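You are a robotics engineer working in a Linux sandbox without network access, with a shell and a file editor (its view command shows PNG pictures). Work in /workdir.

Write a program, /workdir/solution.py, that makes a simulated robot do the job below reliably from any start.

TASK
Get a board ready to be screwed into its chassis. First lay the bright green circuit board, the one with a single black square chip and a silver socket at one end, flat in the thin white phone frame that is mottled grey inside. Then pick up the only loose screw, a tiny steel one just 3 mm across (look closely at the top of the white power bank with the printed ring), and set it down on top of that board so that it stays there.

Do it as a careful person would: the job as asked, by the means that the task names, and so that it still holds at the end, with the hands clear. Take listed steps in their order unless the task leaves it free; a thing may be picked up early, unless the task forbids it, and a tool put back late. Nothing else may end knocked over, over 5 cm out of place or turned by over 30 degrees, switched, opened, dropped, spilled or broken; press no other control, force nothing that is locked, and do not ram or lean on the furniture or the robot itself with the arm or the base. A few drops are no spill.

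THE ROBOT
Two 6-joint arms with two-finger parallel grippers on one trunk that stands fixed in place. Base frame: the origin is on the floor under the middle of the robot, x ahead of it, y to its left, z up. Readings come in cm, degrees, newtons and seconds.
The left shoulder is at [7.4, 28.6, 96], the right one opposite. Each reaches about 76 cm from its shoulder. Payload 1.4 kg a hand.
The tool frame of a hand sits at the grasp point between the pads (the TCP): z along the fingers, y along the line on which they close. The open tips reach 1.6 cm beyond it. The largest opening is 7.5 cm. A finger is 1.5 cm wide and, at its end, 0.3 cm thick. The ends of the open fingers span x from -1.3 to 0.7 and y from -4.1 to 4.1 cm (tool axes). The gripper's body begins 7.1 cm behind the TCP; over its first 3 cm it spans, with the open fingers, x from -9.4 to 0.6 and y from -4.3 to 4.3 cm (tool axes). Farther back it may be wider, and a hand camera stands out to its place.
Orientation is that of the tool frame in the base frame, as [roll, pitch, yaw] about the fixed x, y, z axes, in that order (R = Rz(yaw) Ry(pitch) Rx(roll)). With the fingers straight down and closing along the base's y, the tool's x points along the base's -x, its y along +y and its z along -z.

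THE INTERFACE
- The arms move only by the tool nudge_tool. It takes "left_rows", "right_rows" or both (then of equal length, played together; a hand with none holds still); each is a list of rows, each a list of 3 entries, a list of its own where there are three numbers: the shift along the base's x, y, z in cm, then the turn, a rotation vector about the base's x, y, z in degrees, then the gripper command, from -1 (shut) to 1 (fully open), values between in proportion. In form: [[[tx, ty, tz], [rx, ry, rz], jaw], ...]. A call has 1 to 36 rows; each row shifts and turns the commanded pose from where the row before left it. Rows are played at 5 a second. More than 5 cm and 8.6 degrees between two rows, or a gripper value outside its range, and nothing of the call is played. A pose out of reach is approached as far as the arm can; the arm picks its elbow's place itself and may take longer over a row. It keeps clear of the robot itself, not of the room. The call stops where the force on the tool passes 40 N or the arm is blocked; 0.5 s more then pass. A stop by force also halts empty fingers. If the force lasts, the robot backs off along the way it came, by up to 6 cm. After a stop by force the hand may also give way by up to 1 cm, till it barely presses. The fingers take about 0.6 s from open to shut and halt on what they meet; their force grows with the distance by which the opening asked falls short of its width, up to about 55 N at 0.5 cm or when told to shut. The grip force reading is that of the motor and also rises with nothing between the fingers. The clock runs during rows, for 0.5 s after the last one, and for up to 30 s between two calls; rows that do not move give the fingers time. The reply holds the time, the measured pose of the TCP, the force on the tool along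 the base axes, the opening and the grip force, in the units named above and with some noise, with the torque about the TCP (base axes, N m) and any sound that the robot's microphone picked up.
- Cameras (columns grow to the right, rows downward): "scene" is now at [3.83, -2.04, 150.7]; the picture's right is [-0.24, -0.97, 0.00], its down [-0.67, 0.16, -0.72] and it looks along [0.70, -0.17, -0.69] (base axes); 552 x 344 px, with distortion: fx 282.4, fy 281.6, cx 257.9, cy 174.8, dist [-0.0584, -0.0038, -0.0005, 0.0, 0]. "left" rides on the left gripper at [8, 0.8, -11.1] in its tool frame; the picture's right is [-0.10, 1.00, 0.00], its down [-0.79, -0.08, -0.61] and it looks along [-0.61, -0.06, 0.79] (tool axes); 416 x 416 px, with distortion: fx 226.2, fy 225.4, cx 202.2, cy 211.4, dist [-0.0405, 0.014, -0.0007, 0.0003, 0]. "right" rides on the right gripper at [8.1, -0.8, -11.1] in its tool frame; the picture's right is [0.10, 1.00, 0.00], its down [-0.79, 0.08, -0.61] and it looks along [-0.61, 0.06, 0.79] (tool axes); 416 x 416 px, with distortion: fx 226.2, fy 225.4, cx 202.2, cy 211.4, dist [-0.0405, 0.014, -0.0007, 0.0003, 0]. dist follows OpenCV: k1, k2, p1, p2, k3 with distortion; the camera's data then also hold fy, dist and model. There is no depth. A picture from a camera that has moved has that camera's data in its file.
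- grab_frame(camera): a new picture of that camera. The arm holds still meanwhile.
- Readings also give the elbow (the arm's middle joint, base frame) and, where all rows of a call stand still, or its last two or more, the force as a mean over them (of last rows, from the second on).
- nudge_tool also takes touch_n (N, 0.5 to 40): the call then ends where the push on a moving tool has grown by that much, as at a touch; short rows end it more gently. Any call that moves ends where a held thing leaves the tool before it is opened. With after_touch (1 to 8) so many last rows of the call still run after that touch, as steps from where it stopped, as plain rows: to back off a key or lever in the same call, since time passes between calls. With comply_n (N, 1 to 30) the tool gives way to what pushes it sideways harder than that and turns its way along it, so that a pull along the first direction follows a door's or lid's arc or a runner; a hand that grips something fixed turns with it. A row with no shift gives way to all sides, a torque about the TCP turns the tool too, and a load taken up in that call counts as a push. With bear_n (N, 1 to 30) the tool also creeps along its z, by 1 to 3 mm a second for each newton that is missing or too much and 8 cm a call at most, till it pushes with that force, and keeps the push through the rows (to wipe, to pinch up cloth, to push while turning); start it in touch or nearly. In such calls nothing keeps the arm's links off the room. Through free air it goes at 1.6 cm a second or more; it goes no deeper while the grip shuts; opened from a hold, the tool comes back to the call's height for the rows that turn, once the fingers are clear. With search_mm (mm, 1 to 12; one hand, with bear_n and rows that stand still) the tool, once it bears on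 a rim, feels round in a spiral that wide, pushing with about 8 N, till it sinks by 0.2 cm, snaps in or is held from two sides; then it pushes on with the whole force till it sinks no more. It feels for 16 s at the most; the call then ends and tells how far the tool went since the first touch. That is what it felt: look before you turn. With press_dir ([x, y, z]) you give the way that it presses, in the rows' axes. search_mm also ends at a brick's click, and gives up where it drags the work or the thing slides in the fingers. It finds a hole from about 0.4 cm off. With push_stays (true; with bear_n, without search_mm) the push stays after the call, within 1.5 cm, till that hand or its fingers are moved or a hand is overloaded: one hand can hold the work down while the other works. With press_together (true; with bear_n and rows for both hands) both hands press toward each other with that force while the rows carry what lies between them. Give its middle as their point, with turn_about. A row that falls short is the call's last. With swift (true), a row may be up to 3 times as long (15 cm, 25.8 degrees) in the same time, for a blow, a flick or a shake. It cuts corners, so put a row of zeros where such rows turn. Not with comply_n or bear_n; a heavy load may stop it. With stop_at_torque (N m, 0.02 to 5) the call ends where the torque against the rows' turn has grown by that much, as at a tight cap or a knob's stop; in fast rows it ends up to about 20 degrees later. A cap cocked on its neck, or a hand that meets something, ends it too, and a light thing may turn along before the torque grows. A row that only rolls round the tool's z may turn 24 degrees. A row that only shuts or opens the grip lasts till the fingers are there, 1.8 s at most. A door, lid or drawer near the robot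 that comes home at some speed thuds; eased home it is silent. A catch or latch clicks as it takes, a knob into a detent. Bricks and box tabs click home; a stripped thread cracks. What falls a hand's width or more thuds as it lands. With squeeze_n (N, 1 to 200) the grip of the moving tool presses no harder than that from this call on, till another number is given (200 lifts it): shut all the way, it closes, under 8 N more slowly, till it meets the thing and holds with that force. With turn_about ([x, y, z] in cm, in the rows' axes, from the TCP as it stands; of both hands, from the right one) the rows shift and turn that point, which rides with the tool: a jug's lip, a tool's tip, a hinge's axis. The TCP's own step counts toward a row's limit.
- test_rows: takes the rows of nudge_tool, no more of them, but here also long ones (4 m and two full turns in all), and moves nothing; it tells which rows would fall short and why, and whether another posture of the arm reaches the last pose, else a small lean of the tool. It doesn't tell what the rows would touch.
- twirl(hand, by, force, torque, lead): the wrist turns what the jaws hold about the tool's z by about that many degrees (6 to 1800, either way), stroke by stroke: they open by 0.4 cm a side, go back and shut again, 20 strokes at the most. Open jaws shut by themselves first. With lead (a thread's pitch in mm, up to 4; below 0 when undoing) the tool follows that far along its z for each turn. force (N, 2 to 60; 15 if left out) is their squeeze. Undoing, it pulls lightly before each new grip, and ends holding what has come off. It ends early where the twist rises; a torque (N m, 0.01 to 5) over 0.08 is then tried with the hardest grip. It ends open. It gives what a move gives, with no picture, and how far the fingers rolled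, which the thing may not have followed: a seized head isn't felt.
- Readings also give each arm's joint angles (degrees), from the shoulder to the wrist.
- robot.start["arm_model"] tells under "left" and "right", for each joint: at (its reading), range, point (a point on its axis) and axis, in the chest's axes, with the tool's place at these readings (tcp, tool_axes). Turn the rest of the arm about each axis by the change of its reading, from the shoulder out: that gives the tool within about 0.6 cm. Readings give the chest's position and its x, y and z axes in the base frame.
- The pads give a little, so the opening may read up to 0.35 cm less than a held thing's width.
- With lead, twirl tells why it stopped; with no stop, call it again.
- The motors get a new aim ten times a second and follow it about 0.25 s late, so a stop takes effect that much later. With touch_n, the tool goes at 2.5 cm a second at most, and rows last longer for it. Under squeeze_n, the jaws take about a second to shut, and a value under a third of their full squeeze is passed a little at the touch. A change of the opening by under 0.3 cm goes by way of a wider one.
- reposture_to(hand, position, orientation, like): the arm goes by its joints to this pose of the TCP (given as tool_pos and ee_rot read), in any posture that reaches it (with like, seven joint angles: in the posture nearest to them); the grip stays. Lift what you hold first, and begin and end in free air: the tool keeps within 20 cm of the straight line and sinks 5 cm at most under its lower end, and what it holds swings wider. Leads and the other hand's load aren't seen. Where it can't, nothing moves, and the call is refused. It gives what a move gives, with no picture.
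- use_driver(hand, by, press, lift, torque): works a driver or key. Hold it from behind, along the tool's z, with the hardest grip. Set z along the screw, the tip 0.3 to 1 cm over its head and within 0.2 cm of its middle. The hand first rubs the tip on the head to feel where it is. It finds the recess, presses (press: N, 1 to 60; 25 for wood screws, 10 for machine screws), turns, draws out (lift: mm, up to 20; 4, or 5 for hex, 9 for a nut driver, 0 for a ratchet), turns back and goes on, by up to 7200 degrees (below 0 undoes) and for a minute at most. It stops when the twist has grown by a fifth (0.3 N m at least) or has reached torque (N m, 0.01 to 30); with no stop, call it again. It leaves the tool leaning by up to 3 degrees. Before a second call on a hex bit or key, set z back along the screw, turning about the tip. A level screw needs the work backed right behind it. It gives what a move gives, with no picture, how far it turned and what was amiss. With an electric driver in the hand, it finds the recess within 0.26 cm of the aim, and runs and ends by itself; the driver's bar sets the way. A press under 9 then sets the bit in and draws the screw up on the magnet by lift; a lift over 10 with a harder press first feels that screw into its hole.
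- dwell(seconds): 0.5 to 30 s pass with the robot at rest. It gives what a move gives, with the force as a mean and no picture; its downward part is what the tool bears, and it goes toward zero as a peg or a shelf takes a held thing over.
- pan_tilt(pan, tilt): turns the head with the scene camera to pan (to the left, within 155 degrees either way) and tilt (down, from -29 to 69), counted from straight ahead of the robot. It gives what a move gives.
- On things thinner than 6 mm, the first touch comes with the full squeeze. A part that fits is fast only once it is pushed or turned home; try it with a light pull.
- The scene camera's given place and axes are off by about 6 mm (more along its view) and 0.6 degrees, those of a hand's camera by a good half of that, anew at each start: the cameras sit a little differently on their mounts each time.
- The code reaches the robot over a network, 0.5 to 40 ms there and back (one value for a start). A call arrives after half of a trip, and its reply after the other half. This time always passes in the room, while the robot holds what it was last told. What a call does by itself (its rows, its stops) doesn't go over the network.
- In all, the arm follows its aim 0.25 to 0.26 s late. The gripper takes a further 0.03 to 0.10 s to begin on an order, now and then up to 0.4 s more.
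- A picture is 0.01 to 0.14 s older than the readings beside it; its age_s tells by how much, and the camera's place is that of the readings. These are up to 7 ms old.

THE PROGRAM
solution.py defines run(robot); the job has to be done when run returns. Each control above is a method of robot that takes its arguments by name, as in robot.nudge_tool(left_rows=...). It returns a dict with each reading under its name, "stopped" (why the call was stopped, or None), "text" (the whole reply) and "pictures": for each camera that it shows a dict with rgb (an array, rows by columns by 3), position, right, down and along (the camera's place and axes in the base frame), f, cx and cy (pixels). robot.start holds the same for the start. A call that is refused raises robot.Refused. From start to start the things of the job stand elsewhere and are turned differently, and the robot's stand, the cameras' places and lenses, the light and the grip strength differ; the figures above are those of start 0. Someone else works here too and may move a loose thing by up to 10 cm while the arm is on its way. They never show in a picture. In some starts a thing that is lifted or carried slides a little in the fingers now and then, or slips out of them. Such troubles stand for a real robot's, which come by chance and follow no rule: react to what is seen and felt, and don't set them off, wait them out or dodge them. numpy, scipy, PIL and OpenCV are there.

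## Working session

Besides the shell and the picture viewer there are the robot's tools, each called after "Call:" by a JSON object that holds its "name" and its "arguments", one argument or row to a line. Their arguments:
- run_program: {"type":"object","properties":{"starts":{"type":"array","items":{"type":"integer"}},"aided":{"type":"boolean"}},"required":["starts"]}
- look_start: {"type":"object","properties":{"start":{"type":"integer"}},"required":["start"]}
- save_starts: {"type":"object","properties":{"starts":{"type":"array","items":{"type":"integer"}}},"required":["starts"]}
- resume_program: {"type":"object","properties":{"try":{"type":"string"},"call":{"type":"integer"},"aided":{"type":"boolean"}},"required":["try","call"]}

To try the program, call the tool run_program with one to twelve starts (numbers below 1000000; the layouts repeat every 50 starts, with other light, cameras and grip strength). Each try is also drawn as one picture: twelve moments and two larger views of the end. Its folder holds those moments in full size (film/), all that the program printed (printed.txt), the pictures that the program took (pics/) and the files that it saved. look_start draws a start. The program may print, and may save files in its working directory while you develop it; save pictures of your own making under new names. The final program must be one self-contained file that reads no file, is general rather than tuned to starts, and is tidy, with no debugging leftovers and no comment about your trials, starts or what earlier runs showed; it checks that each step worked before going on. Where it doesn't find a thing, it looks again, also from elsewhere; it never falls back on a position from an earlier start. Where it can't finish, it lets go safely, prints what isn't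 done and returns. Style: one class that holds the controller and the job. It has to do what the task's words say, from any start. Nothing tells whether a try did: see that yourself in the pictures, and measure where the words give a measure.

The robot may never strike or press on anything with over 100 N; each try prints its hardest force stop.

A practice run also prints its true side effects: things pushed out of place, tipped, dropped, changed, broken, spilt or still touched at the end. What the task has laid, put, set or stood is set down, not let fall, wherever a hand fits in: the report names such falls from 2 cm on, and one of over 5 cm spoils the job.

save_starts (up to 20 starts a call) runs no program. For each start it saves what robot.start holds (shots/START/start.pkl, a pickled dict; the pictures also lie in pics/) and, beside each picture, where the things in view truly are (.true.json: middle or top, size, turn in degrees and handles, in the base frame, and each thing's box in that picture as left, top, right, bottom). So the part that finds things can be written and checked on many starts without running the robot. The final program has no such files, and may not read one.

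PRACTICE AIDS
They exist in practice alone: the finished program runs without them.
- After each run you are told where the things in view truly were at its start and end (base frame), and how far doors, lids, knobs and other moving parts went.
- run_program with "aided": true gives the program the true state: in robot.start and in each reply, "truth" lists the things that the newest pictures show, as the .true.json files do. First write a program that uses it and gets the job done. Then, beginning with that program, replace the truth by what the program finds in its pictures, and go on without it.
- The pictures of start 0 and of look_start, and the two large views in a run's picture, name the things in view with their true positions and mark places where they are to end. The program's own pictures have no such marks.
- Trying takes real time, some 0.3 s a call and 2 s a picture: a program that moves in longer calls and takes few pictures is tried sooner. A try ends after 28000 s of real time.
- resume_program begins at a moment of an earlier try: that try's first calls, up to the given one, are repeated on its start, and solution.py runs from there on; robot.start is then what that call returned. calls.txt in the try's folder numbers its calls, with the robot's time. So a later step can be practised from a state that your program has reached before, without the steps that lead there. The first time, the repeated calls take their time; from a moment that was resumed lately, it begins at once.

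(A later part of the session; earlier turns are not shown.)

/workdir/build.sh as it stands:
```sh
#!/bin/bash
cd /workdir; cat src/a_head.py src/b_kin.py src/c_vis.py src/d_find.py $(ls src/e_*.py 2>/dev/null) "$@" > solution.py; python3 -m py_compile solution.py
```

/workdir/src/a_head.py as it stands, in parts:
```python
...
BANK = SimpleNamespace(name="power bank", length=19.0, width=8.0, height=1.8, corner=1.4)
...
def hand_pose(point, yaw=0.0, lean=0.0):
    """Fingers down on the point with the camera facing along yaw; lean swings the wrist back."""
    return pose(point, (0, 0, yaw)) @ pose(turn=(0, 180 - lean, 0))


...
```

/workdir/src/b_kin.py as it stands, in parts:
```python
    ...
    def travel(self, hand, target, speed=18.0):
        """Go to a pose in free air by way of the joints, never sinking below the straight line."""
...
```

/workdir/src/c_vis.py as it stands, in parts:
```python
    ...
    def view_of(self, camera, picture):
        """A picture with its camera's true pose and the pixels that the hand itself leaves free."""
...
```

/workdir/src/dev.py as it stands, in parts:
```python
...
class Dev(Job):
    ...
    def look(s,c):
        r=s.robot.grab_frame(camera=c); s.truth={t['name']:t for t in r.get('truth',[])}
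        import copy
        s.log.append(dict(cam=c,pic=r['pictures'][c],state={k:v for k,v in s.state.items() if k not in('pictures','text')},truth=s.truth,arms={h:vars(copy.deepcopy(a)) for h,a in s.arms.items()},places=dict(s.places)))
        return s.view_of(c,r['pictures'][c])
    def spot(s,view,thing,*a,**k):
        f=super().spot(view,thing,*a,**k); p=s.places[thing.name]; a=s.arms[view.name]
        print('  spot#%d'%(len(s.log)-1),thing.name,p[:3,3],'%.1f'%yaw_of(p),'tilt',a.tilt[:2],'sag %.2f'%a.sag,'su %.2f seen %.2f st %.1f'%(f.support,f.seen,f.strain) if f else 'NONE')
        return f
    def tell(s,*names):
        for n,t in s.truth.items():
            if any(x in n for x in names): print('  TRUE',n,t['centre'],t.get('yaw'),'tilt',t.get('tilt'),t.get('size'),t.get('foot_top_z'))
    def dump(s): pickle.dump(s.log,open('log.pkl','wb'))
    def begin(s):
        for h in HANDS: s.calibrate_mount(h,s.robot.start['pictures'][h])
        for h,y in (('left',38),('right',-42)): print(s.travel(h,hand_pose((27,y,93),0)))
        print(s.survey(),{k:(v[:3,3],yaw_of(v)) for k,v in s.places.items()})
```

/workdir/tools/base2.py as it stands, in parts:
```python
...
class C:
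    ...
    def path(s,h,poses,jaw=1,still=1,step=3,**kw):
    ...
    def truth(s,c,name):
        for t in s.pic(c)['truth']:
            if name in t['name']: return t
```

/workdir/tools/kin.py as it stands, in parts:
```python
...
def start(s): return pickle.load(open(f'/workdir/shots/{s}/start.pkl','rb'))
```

View /workdir/view/a.png

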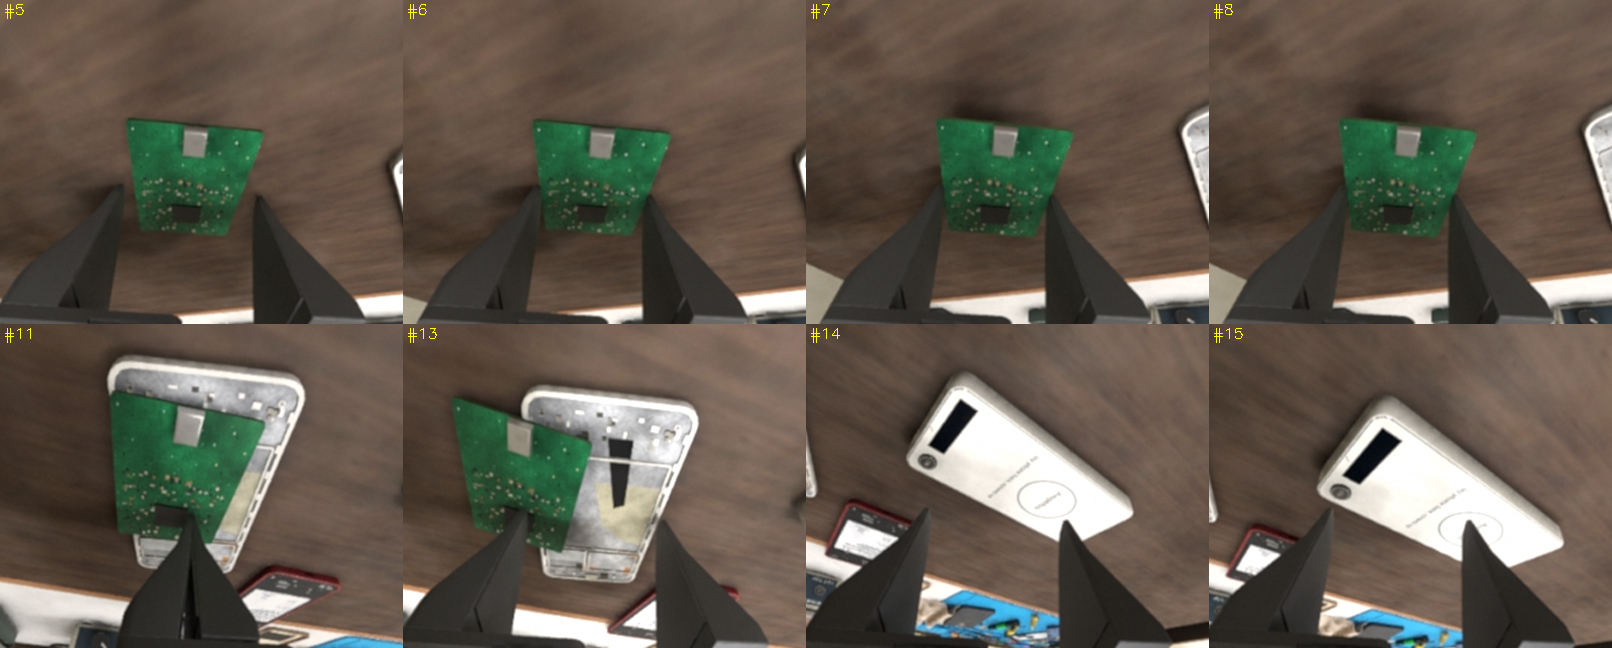

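```bash
cd /workdir; python3 - <<'E'
import pickle,cv2,numpy as np
L=pickle.load(open('/workdir/runs/006_start5/log.pkl','rb'))
ims=[]
for i in (14,15):
    im=L[i]['pic']['rgb'][...,::-1][70:260,120:350]
    im=np.clip((im.astype(float)-150)*255/105,0,255).astype(np.uint8)
    ims.append(cv2.resize(im,None,fx=3.6,fy=3.6,interpolation=cv2.INTER_CUBIC))
cv2.imwrite('view/a.png',np.hstack(ims))
E
```

```text
(no output)
```

View /workdir/view/a.png

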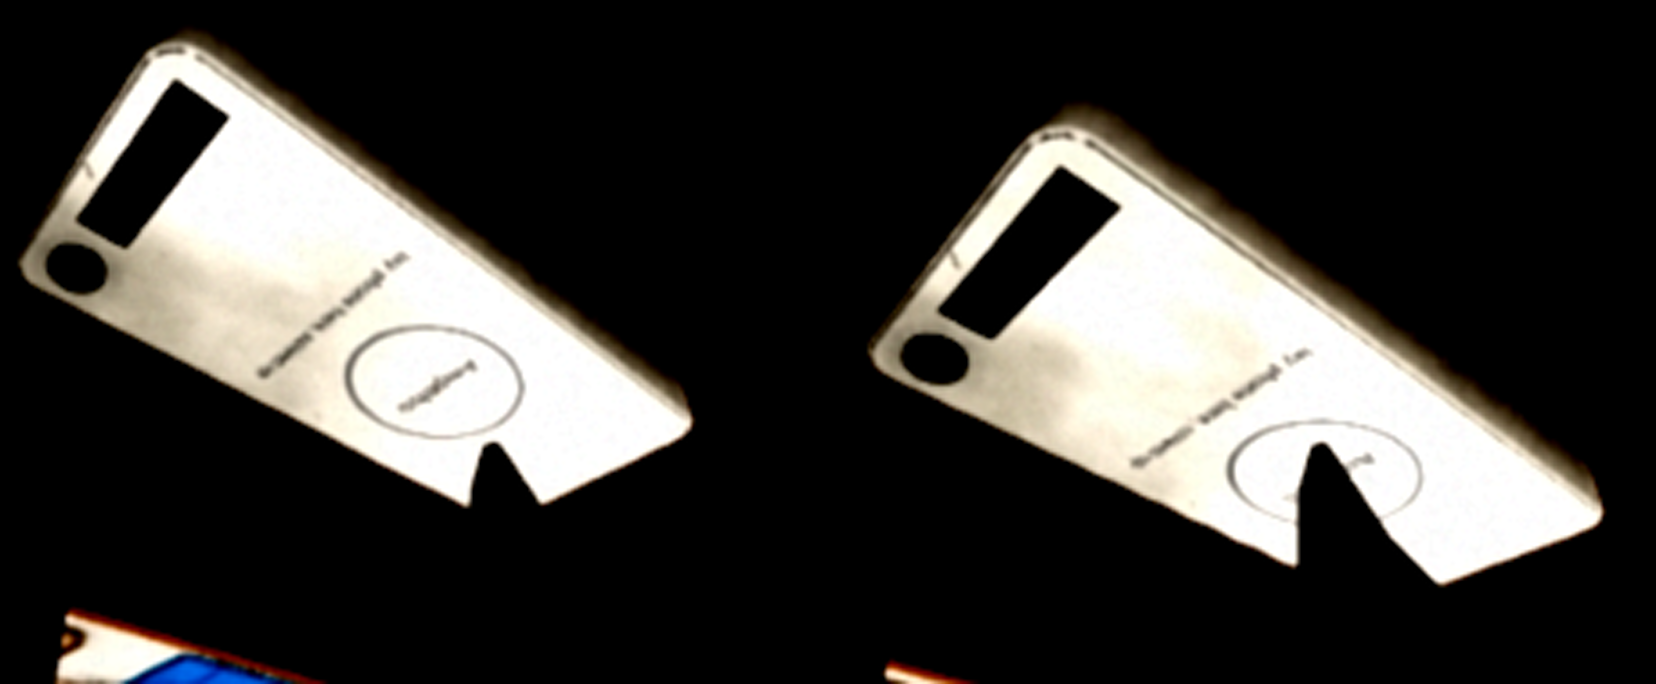

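```bash
cd /workdir; cat > /tmp/x.py <<'E'
def run(robot):
    j=Dev(robot); h='left'
    try: exp(j,h)
    finally: j.dump()
def exp(j,h):
    j.begin()
    b=j.places['power bank'][:3,3]
    j.travel(h,hand_pose(b+[-4,0,11],0,15)); j.spot(j.look(h),BANK); j.tell('screw')
    S=None
    for d in ([5,-5,4.5],[5,0,4.5],[5,5,4.5]):
        b=j.places['power bank'][:3,3]
        if not j.travel(h,hand_pose(b+d,0,27)): print('no')
        j.spot(j.look(h),BANK); j.tell('screw'); S=j.truth.get('tiny loose screw',S)
    if S:
        c=np.array(S['centre'])-j.truth['wireless power bank']['centre']; print('REL',c)
        for z in (4,1.2):
            p=j.places['power bank'][:3,3]+[c[0],c[1],1.8+z]
            for lean in (0,8,16):
                if j.travel(h,hand_pose(p,-20,lean)): break
            j.spot(j.look(h),BANK); j.tell('screw')
E
./build.sh src/dev.py /tmp/x.py
```

```text
(no output)
```

Call:
{"name": "run_program", "arguments": {
  "starts": [0,1,2,5],
  "aided": true
}}

```text
start 0: the program crashed; ended at 7 s after 4 calls; force stops 0; side effects: none; picture: runs/007_start0/film.png
truly, at the start (base frame, cm): charging board middle [44.2, -21.7, 76.3], turned -178.0 degrees; white phone frame middle [68.2, -15.0, 76.3], turned 47.0 degrees; wireless power bank middle [52.9, 10.0, 76.9], turned 0.0 degrees; power bank button middle [55.4, 1.9, 77.9], slid to -0.0 (shut 0.0, open 0.2)
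truly, at the end (base frame, cm): charging board middle [44.2, -21.7, 76.3], turned -178.0 degrees; white phone frame middle [68.2, -15.0, 76.3], turned 47.0 degrees; wireless power bank middle [52.9, 10.0, 76.9], turned 0.0 degrees
truly, parts that move: power bank button slides from 0 (shut) to 2 (open) mm: -0 at the start, -0 to -0 on the way, -0 at the end
True
True
{'board', 'frame'} {'frame': (array([ 68.75, -15.25,  76.  ]), np.float64(47.29782147051308)), 'board': (array([ 44.7, -21.8,  76. ]), np.float64(1.7720974121443065))}
Traceback (most recent call last):
  File "solution.py", line 479, in run
    try: exp(j,h)
         ~~~^^^^^
  File "solution.py", line 483, in exp
    b=j.places['power bank'][:3,3]
      ~~~~~~~~^^^^^^^^^^^^^^
KeyError: 'power bank'

start 1: the program ran to its end; ended at 19 s after 16 calls; force stops 0; side effects: none; picture: runs/007_start1/film.png
truly, at the start (base frame, cm): charging board middle [37.3, -7.1, 76.3], turned -167.0 degrees; white phone frame middle [53.7, -0.2, 76.3], turned -36.0 degrees; power bank button middle [45.4, 11.9, 77.9], slid to -0.0 (shut 0.0, open 0.2); wireless power bank middle [42.9, 20.0, 76.9], turned 0.0 degrees; red opened phone middle [63.5, 12.0, 76.4], turned -90.0 degrees; gold back cover middle [78.0, 20.5, 76.3], turned -4.0 degrees
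truly, at the end (base frame, cm): charging board middle [37.3, -7.1, 76.3], turned -167.0 degrees; white phone frame middle [53.7, -0.2, 76.3], turned -36.0 degrees; wireless power bank middle [42.9, 20.0, 76.9], turned 0.0 degrees; power bank button middle [45.4, 11.9, 77.9], slid to -0.0 (shut 0.0, open 0.2); red opened phone middle [63.5, 12.0, 76.4], turned -90.0 degrees; gold back cover middle [78.0, 20.5, 76.3], turned -4.0 degrees; hot plate power button middle [79.3, 9.8, 79.1], slid to -0.0 (shut 0.0, open 0.2); dark grey phone middle [82.0, 38.4, 76.9], turned 13.0 degrees; beige rag middle [84.9, 32.3, 77.0], its own corners [[76.3, 35.9, 76.3], [79.9, 24.7, 76.2], [92.4, 29.5, 76.6], [90.2, 39.7, 76.8]], 73% lying open; hot plate dial middle [78.5, -2.8, 78.8], turned to -50.0 degrees (shut -50.0, open 50.0); green precision screwdriver middle [82.5, 47.1, 77.0], turned -6.0 degrees
truly, parts that move: power bank button slides from 0 (shut) to 2 (open) mm: -0 at the start, -0 to -0 on the way, -0 at the end; hot plate power button slides from 0 (shut) to 2 (open) mm: -0 at the start, -0 to -0 on the way, -0 at the end; hot plate dial turns from -50 (shut) to 50 (open) degrees: -50 at the start, -50 to -50 on the way, -50 at the end
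True
True
{'power bank', 'board', 'frame'} {'power bank': (array([43.2 , 20.45, 76.  ]), np.float64(90.02292578648279)), 'frame': (array([54.05, -0.2 , 76.  ]), np.float64(144.20191996865321)), 'board': (array([37.35, -6.75, 76.  ]), np.float64(11.950791625720921))}
  spot#1 power bank [43.36 19.5  76.  ] 89.8 tilt [1.34 2.71] sag -0.40 su 1.00 seen 0.93 st 0.5
  spot#2 power bank [44.27 18.48 76.  ] 90.0 tilt [1.72 3.52] sag 0.32 su 0.84 seen 0.61 st 1.8
  TRUE tiny loose screw [42.9, 21.9, 77.9] -90.0 tilt 0 [0.3, 0.3, 0.3] [77.8, 78.1]
  TRUE yellow tester screwdriver [75.8, 52.1, 76.9] 40.0 tilt 0 [13.7, 1.4, 1.4] [76.1, 77.6]
  spot#3 power bank [44.17 20.51 76.  ] 90.2 tilt [1.17 3.92] sag 0.11 su 0.90 seen 0.55 st 0.5
  TRUE tiny loose screw [42.9, 21.9, 77.9] -90.0 tilt 0 [0.3, 0.3, 0.3] [77.8, 78.1]
  TRUE yellow tester screwdriver [75.8, 52.1, 76.9] 40.0 tilt 0 [13.7, 1.4, 1.4] [76.1, 77.6]
  TRUE green precision screwdriver [82.5, 47.1, 77.0] -6.0 tilt 1 [12.5, 1.8, 1.8] [76.0, 78.0]
  spot#4 power bank [44.3  20.06 76.  ] 90.2 tilt [0.39 4.28] sag 0.10 su 1.00 seen 0.60 st 0.5
  TRUE tiny loose screw [42.9, 21.9, 77.9] -90.0 tilt 0 [0.3, 0.3, 0.3] [77.8, 78.1]
  TRUE yellow tester screwdriver [75.8, 52.1, 76.9] 40.0 tilt 0 [13.7, 1.4, 1.4] [76.1, 77.6]
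  TRUE green precision screwdriver [82.5, 47.1, 77.0] -6.0 tilt 1 [12.5, 1.8, 1.8] [76.0, 78.0]
  TRUE yellow precision screwdriver [82.1, 51.5, 77.0] -156.0 tilt 1 [12.5, 1.8, 1.8] [76.0, 78.0]
REL [0.  1.9 1. ]
  spot#5 power bank [44.3  20.06 76.  ] 90.2 tilt [0.39 4.28] sag 0.10 NONE
  TRUE yellow tester screwdriver [75.8, 52.1, 76.9] 40.0 tilt 0 [13.7, 1.4, 1.4] [76.1, 77.6]
  TRUE green precision screwdriver [82.5, 47.1, 77.0] -6.0 tilt 1 [12.5, 1.8, 1.8] [76.0, 78.0]
  spot#6 power bank [44.3  20.06 76.  ] 90.2 tilt [0.39 4.28] sag 0.10 NONE
  TRUE yellow tester screwdriver [75.8, 52.1, 76.9] 40.0 tilt 0 [13.7, 1.4, 1.4] [76.1, 77.6]
  TRUE green precision screwdriver [82.5, 47.1, 77.0] -6.0 tilt 1 [12.5, 1.8, 1.8] [76.0, 78.0]

start 2: the program ran to its end; ended at 22 s after 16 calls; force stops 0; side effects: loose screw was dragged, not carried; picture: runs/007_start2/film.png
truly, at the start (base frame, cm): charging board middle [43.8, -22.4, 76.3], turned 109.0 degrees; white phone frame middle [56.0, -8.0, 76.3], turned 145.0 degrees; power bank button middle [55.4, 6.9, 77.9], slid to -0.0 (shut 0.0, open 0.2); wireless power bank middle [52.9, 15.0, 76.9], turned 0.0 degrees
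truly, at the end (base frame, cm): charging board middle [43.8, -22.4, 76.3], turned 109.0 degrees; white phone frame middle [56.0, -8.0, 76.3], turned 145.0 degrees; wireless power bank middle [52.9, 15.0, 76.9], turned 0.0 degrees; power bank button middle [55.4, 6.9, 77.9], slid to -0.0 (shut 0.0, open 0.2); red opened phone middle [73.5, 7.0, 76.4], turned -90.0 degrees; gold back cover middle [88.0, 15.5, 76.3], turned -4.0 degrees; hot plate power button middle [89.3, 4.8, 79.1], slid to -0.0 (shut 0.0, open 0.2); yellow tester screwdriver middle [85.8, 47.1, 76.9], turned 40.0 degrees; dark grey phone middle [92.0, 33.4, 76.9], turned 13.0 degrees; beige rag middle [94.9, 27.3, 77.0], its own corners [[86.3, 30.9, 76.3], [89.9, 19.7, 76.2], [102.4, 24.5, 76.6], [100.2, 34.7, 76.8]], 73% lying open; hot plate dial middle [88.5, -7.8, 78.8], turned to -50.0 degrees (shut -50.0, open 50.0)
truly, parts that move: power bank button slides from 0 (shut) to 2 (open) mm: -0 at the start, -0 to -0 on the way, -0 at the end; hot plate power button slides from 0 (shut) to 2 (open) mm: -0 at the start, -0 to -0 on the way, -0 at the end; hot plate dial turns from -50 (shut) to 50 (open) degrees: -50 at the start, -50 to -50 on the way, -50 at the end
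True
True
{'board', 'power bank', 'frame'} {'power bank': (array([54.05, 15.9 , 76.  ]), np.float64(90.06064433251136)), 'frame': (array([57.2 , -7.55, 76.  ]), np.float64(145.0023029415979)), 'board': (array([ 44.7, -22.5,  76. ]), np.float64(108.92595077530109))}
  spot#1 power bank [53.11 15.18 76.  ] 87.9 tilt [ 0.73 -4.55] sag 0.36 su 1.00 seen 1.00 st 0.9
  spot#2 power bank [53.11 15.18 76.  ] 87.9 tilt [ 0.73 -4.55] sag 0.36 NONE
  TRUE tiny loose screw [52.9, 16.9, 77.9] -90.0 tilt 0 [0.3, 0.3, 0.3] [77.8, 78.1]
  TRUE yellow tester screwdriver [85.8, 47.1, 76.9] 40.0 tilt 0 [13.7, 1.4, 1.4] [76.1, 77.6]
  spot#3 power bank [52.94 15.69 76.  ] 87.9 tilt [ 0.66 -3.07] sag 0.48 su 1.00 seen 0.65 st 1.0
  TRUE tiny loose screw [52.9, 16.9, 77.9] -90.0 tilt 0 [0.3, 0.3, 0.3] [77.8, 78.1]
  TRUE yellow tester screwdriver [85.8, 47.1, 76.9] 40.0 tilt 0 [13.7, 1.4, 1.4] [76.1, 77.6]
  TRUE green precision screwdriver [92.5, 42.1, 77.0] -6.0 tilt 1 [12.5, 1.8, 1.8] [76.0, 78.0]
  spot#4 power bank [54.28 15.99 76.  ] 87.8 tilt [ 0.87 -2.79] sag 1.85 su 0.99 seen 0.69 st 3.4
  TRUE tiny loose screw [52.9, 16.9, 77.9] -90.0 tilt 0 [0.3, 0.3, 0.3] [77.8, 78.1]
  TRUE yellow tester screwdriver [85.8, 47.1, 76.9] 40.0 tilt 0 [13.7, 1.4, 1.4] [76.1, 77.6]
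  TRUE green precision screwdriver [92.5, 42.1, 77.0] -6.0 tilt 1 [12.5, 1.8, 1.8] [76.0, 78.0]
REL [0.  1.9 1. ]
  spot#5 power bank [52.84 15.28 76.  ] 87.9 tilt [ 2.17 -3.09] sag 0.22 su 1.00 seen 0.91 st 3.8
  TRUE yellow tester screwdriver [85.8, 47.1, 76.9] 40.0 tilt 0 [13.7, 1.4, 1.4] [76.1, 77.6]
  TRUE green precision screwdriver [92.5, 42.1, 77.0] -6.0 tilt 1 [12.5, 1.8, 1.8] [76.0, 78.0]
  spot#6 power bank [52.86 15.18 76.  ] 88.0 tilt [ 2.04 -3.58] sag 0.14 su 1.00 seen 0.81 st 0.3
  TRUE yellow tester screwdriver [85.8, 47.1, 76.9] 40.0 tilt 0 [13.7, 1.4, 1.4] [76.1, 77.6]

start 5: the program ran to its end; ended at 18 s after 16 calls; force stops 0; side effects: loose screw was dragged, not carried; picture: runs/007_start5/film.png
truly, at the start (base frame, cm): charging board middle [49.2, -19.9, 76.3], turned 150.0 degrees; white phone frame middle [56.6, -4.7, 76.3], turned -165.0 degrees; wireless power bank middle [47.9, 15.0, 76.9], turned 0.0 degrees; power bank button middle [50.4, 6.9, 77.9], slid to -0.0 (shut 0.0, open 0.2); red opened phone middle [68.5, 7.0, 76.4], turned -90.0 degrees
truly, at the end (base frame, cm): charging board middle [49.2, -19.9, 76.3], turned 150.0 degrees; white phone frame middle [56.6, -4.7, 76.3], turned -165.0 degrees; tiny loose screw middle [45.5, 10.4, 77.9], turned -99.0 degrees; wireless power bank middle [47.9, 15.0, 76.9], turned 0.0 degrees; power bank button middle [50.4, 6.9, 77.9], slid to -0.0 (shut 0.0, open 0.2); red opened phone middle [68.5, 7.0, 76.4], turned -90.0 degrees; gold back cover middle [83.0, 15.5, 76.3], turned -4.0 degrees; hot plate power button middle [84.3, 4.8, 79.1], slid to -0.0 (shut 0.0, open 0.2); yellow tester screwdriver middle [80.8, 47.1, 76.9], turned 40.0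 degrees; dark grey phone middle [87.0, 33.4, 76.9], turned 13.0 degrees; beige rag middle [89.9, 27.3, 77.0], its own corners [[81.3, 30.9, 76.3], [84.9, 19.7, 76.2], [97.4, 24.5, 76.6], [95.2, 34.7, 76.8]], 73% lying open; hot plate dial middle [83.5, -7.8, 78.8], turned to -50.0 degrees (shut -50.0, open 50.0); green precision screwdriver middle [87.5, 42.1, 77.0], turned -6.0 degrees; screen hot plate middle [90.0, -2.0, 79.6], turned -90.0 degrees
truly, parts that move: power bank button slides from 0 (shut) to 2 (open) mm: -0 at the start, -0 to -0 on the way, -0 at the end; hot plate power button slides from 0 (shut) to 2 (open) mm: -0 at the start, -0 to -0 on the way, -0 at the end; hot plate dial turns from -50 (shut) to 50 (open) degrees: -50 at the start, -50 to -50 on the way, -50 at the end
True
True
{'board', 'power bank', 'frame'} {'power bank': (array([48.8, 15.9, 76. ]), np.float64(89.69198043786176)), 'frame': (array([57.55, -4.05, 76.  ]), np.float64(14.277751695659681)), 'board': (array([ 49.95, -19.  ,  76.  ]), np.float64(149.46123614910584))}
  spot#1 power bank [48.39 14.77 76.  ] 90.0 tilt [-0.68 -0.5 ] sag -0.09 su 1.00 seen 1.00 st 0.1
  spot#2 power bank [49.33 13.85 76.  ] 90.3 tilt [-0.48  0.97] sag 1.10 su 0.87 seen 0.60 st 2.9
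  TRUE tiny loose screw [47.9, 16.9, 77.9] -90.0 tilt 0 [0.3, 0.3, 0.3] [77.8, 78.1]
  TRUE yellow tester screwdriver [80.8, 47.1, 76.9] 40.0 tilt 0 [13.7, 1.4, 1.4] [76.1, 77.6]
  spot#3 power bank [49.3 15.8 76. ] 90.6 tilt [-0.72  0.69] sag 0.75 su 0.93 seen 0.65 st 0.9
  TRUE tiny loose screw [47.9, 16.9, 77.9] -90.0 tilt 0 [0.3, 0.3, 0.3] [77.8, 78.1]
  TRUE yellow tester screwdriver [80.8, 47.1, 76.9] 40.0 tilt 0 [13.7, 1.4, 1.4] [76.1, 77.6]
  TRUE green precision screwdriver [87.5, 42.1, 77.0] -6.0 tilt 1 [12.5, 1.8, 1.8] [76.0, 78.0]
  spot#4 power bank [49.27 15.04 76.  ] 90.5 tilt [-0.93  1.03] sag 0.82 su 1.00 seen 0.60 st 0.2
  TRUE tiny loose screw [47.9, 16.9, 77.9] -90.0 tilt 0 [0.3, 0.3, 0.3] [77.8, 78.1]
  TRUE yellow tester screwdriver [80.8, 47.1, 76.9] 40.0 tilt 0 [13.7, 1.4, 1.4] [76.1, 77.6]
  TRUE green precision screwdriver [87.5, 42.1, 77.0] -6.0 tilt 1 [12.5, 1.8, 1.8] [76.0, 78.0]
  TRUE yellow precision screwdriver [87.1, 46.5, 77.0] -156.0 tilt 1 [12.5, 1.8, 1.8] [76.0, 78.0]
REL [0.  1.9 1. ]
  spot#5 power bank [49.27 15.04 76.  ] 90.5 tilt [-0.93  1.03] sag 0.82 NONE
  TRUE yellow tester screwdriver [80.8, 47.1, 76.9] 40.0 tilt 0 [13.7, 1.4, 1.4] [76.1, 77.6]
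  TRUE green precision screwdriver [87.5, 42.1, 77.0] -6.0 tilt 1 [12.5, 1.8, 1.8] [76.0, 78.0]
  spot#6 power bank [48.09 15.02 76.  ] 89.6 tilt [-1.07  1.15] sag 1.47 su 0.77 seen 0.71 st 1.6
  TRUE tiny loose screw [45.5, 10.4, 77.9] -99.0 tilt 0 [0.3, 0.3, 0.3] [77.8, 78.1]
  TRUE yellow tester screwdriver [80.8, 47.1, 76.9] 40.0 tilt 0 [13.7, 1.4, 1.4] [76.1, 77.6]
  TRUE green precision screwdriver [87.5, 42.1, 77.0] -6.0 tilt 1 [12.5, 1.8, 1.8] [76.0, 78.0]
```

```bash
cd /workdir; python3 - <<'E'
import pickle,cv2,numpy as np
ims=[]
for r,idx in (('007_start1',(1,3,5,6)),('007_start2',(1,3,5,6)),('007_start5',(1,3,5,6))):
    L=pickle.load(open(f'/workdir/runs/{r}/log.pkl','rb'))
    ims.append(np.hstack([cv2.resize(L[i]['pic']['rgb'][20:290,10:400,::-1],None,fx=1.2,fy=1.2,interpolation=cv2.INTER_CUBIC) for i in idx]))
cv2.imwrite('view/a.png',np.vstack(ims))
E
```

```text
(no output)
```

View /workdir/view/a.png

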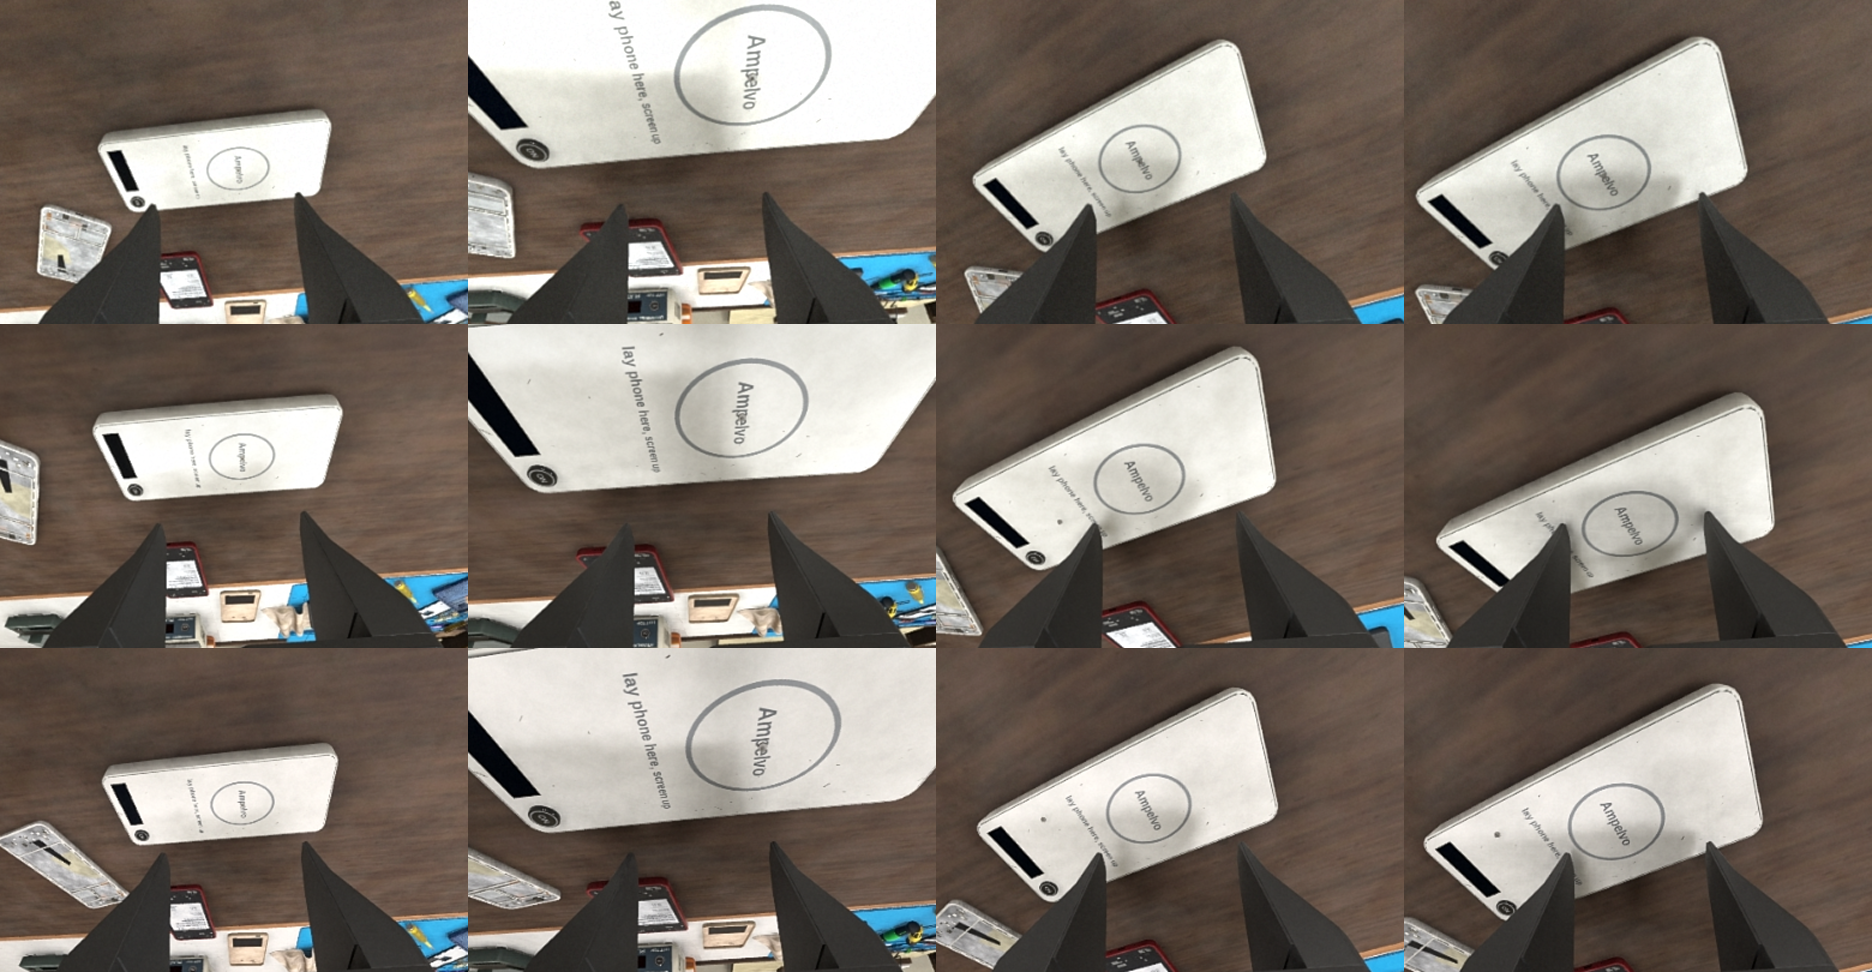

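```bash
cd /workdir; cat > tools/load.py <<'E'
import sys,pickle,os,glob; sys.path.insert(0,'/workdir/tools')
from kin import start,truth
exec(''.join(open(f).read() for f in sorted(glob.glob('/workdir/src/[a-e]_*.py'))))
np.set_printoptions(precision=2,suppress=True,linewidth=200)
def load(run): return pickle.load(open(f'/workdir/runs/{run}/log.pkl','rb'))
_j=None
def revive(e,cls=None):
    j=(cls or Job)(SimpleNamespace(start=start(0)))
    import copy
    j.arms={h:SimpleNamespace(**copy.deepcopy(a)) for h,a in e['arms'].items()}; j.places=dict(e['places']); j.state=e['state']
    return j,j.view_of(e['cam'],e['pic'])
def grid(ims,cols,out='/workdir/view/a.png'):
    h=max(i.shape[0] for i in ims); w=max(i.shape[1] for i in ims); rows=(len(ims)+cols-1)//cols
    M=np.zeros((rows*h,cols*w,3),np.uint8)
    for k,i in enumerate(ims): M[k//cols*h:k//cols*h+i.shape[0],k%cols*w:k%cols*w+i.shape[1]]=np.clip(i if i.ndim==3 else i[...,None],0,255)
    cv2.imwrite(out,M[...,::-1])
E
cat > /tmp/t.py <<'E'
exec(open('/workdir/tools/load.py').read())
ims=[]
for r,i,c in (('007_start1',3,(248,82)),('007_start2',3,(238,93)),('007_start5',3,(258,95)),('007_start1',6,(178,163)),('007_start2',6,(198,188)),('007_start5',6,(188,164)),('007_start1',5,(180,153)),('007_start2',5,(180,149)),('007_start5',5,(188,153))):
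    e=load(r)[i]; im=e['pic']['rgb'][c[1]-35:c[1]+35,c[0]-40:c[0]+40]
    ims.append(cv2.resize(im,None,fx=6,fy=6,interpolation=cv2.INTER_CUBIC))
grid(ims,3)
E
python3 /tmp/t.py
```

```text
(no output)
```

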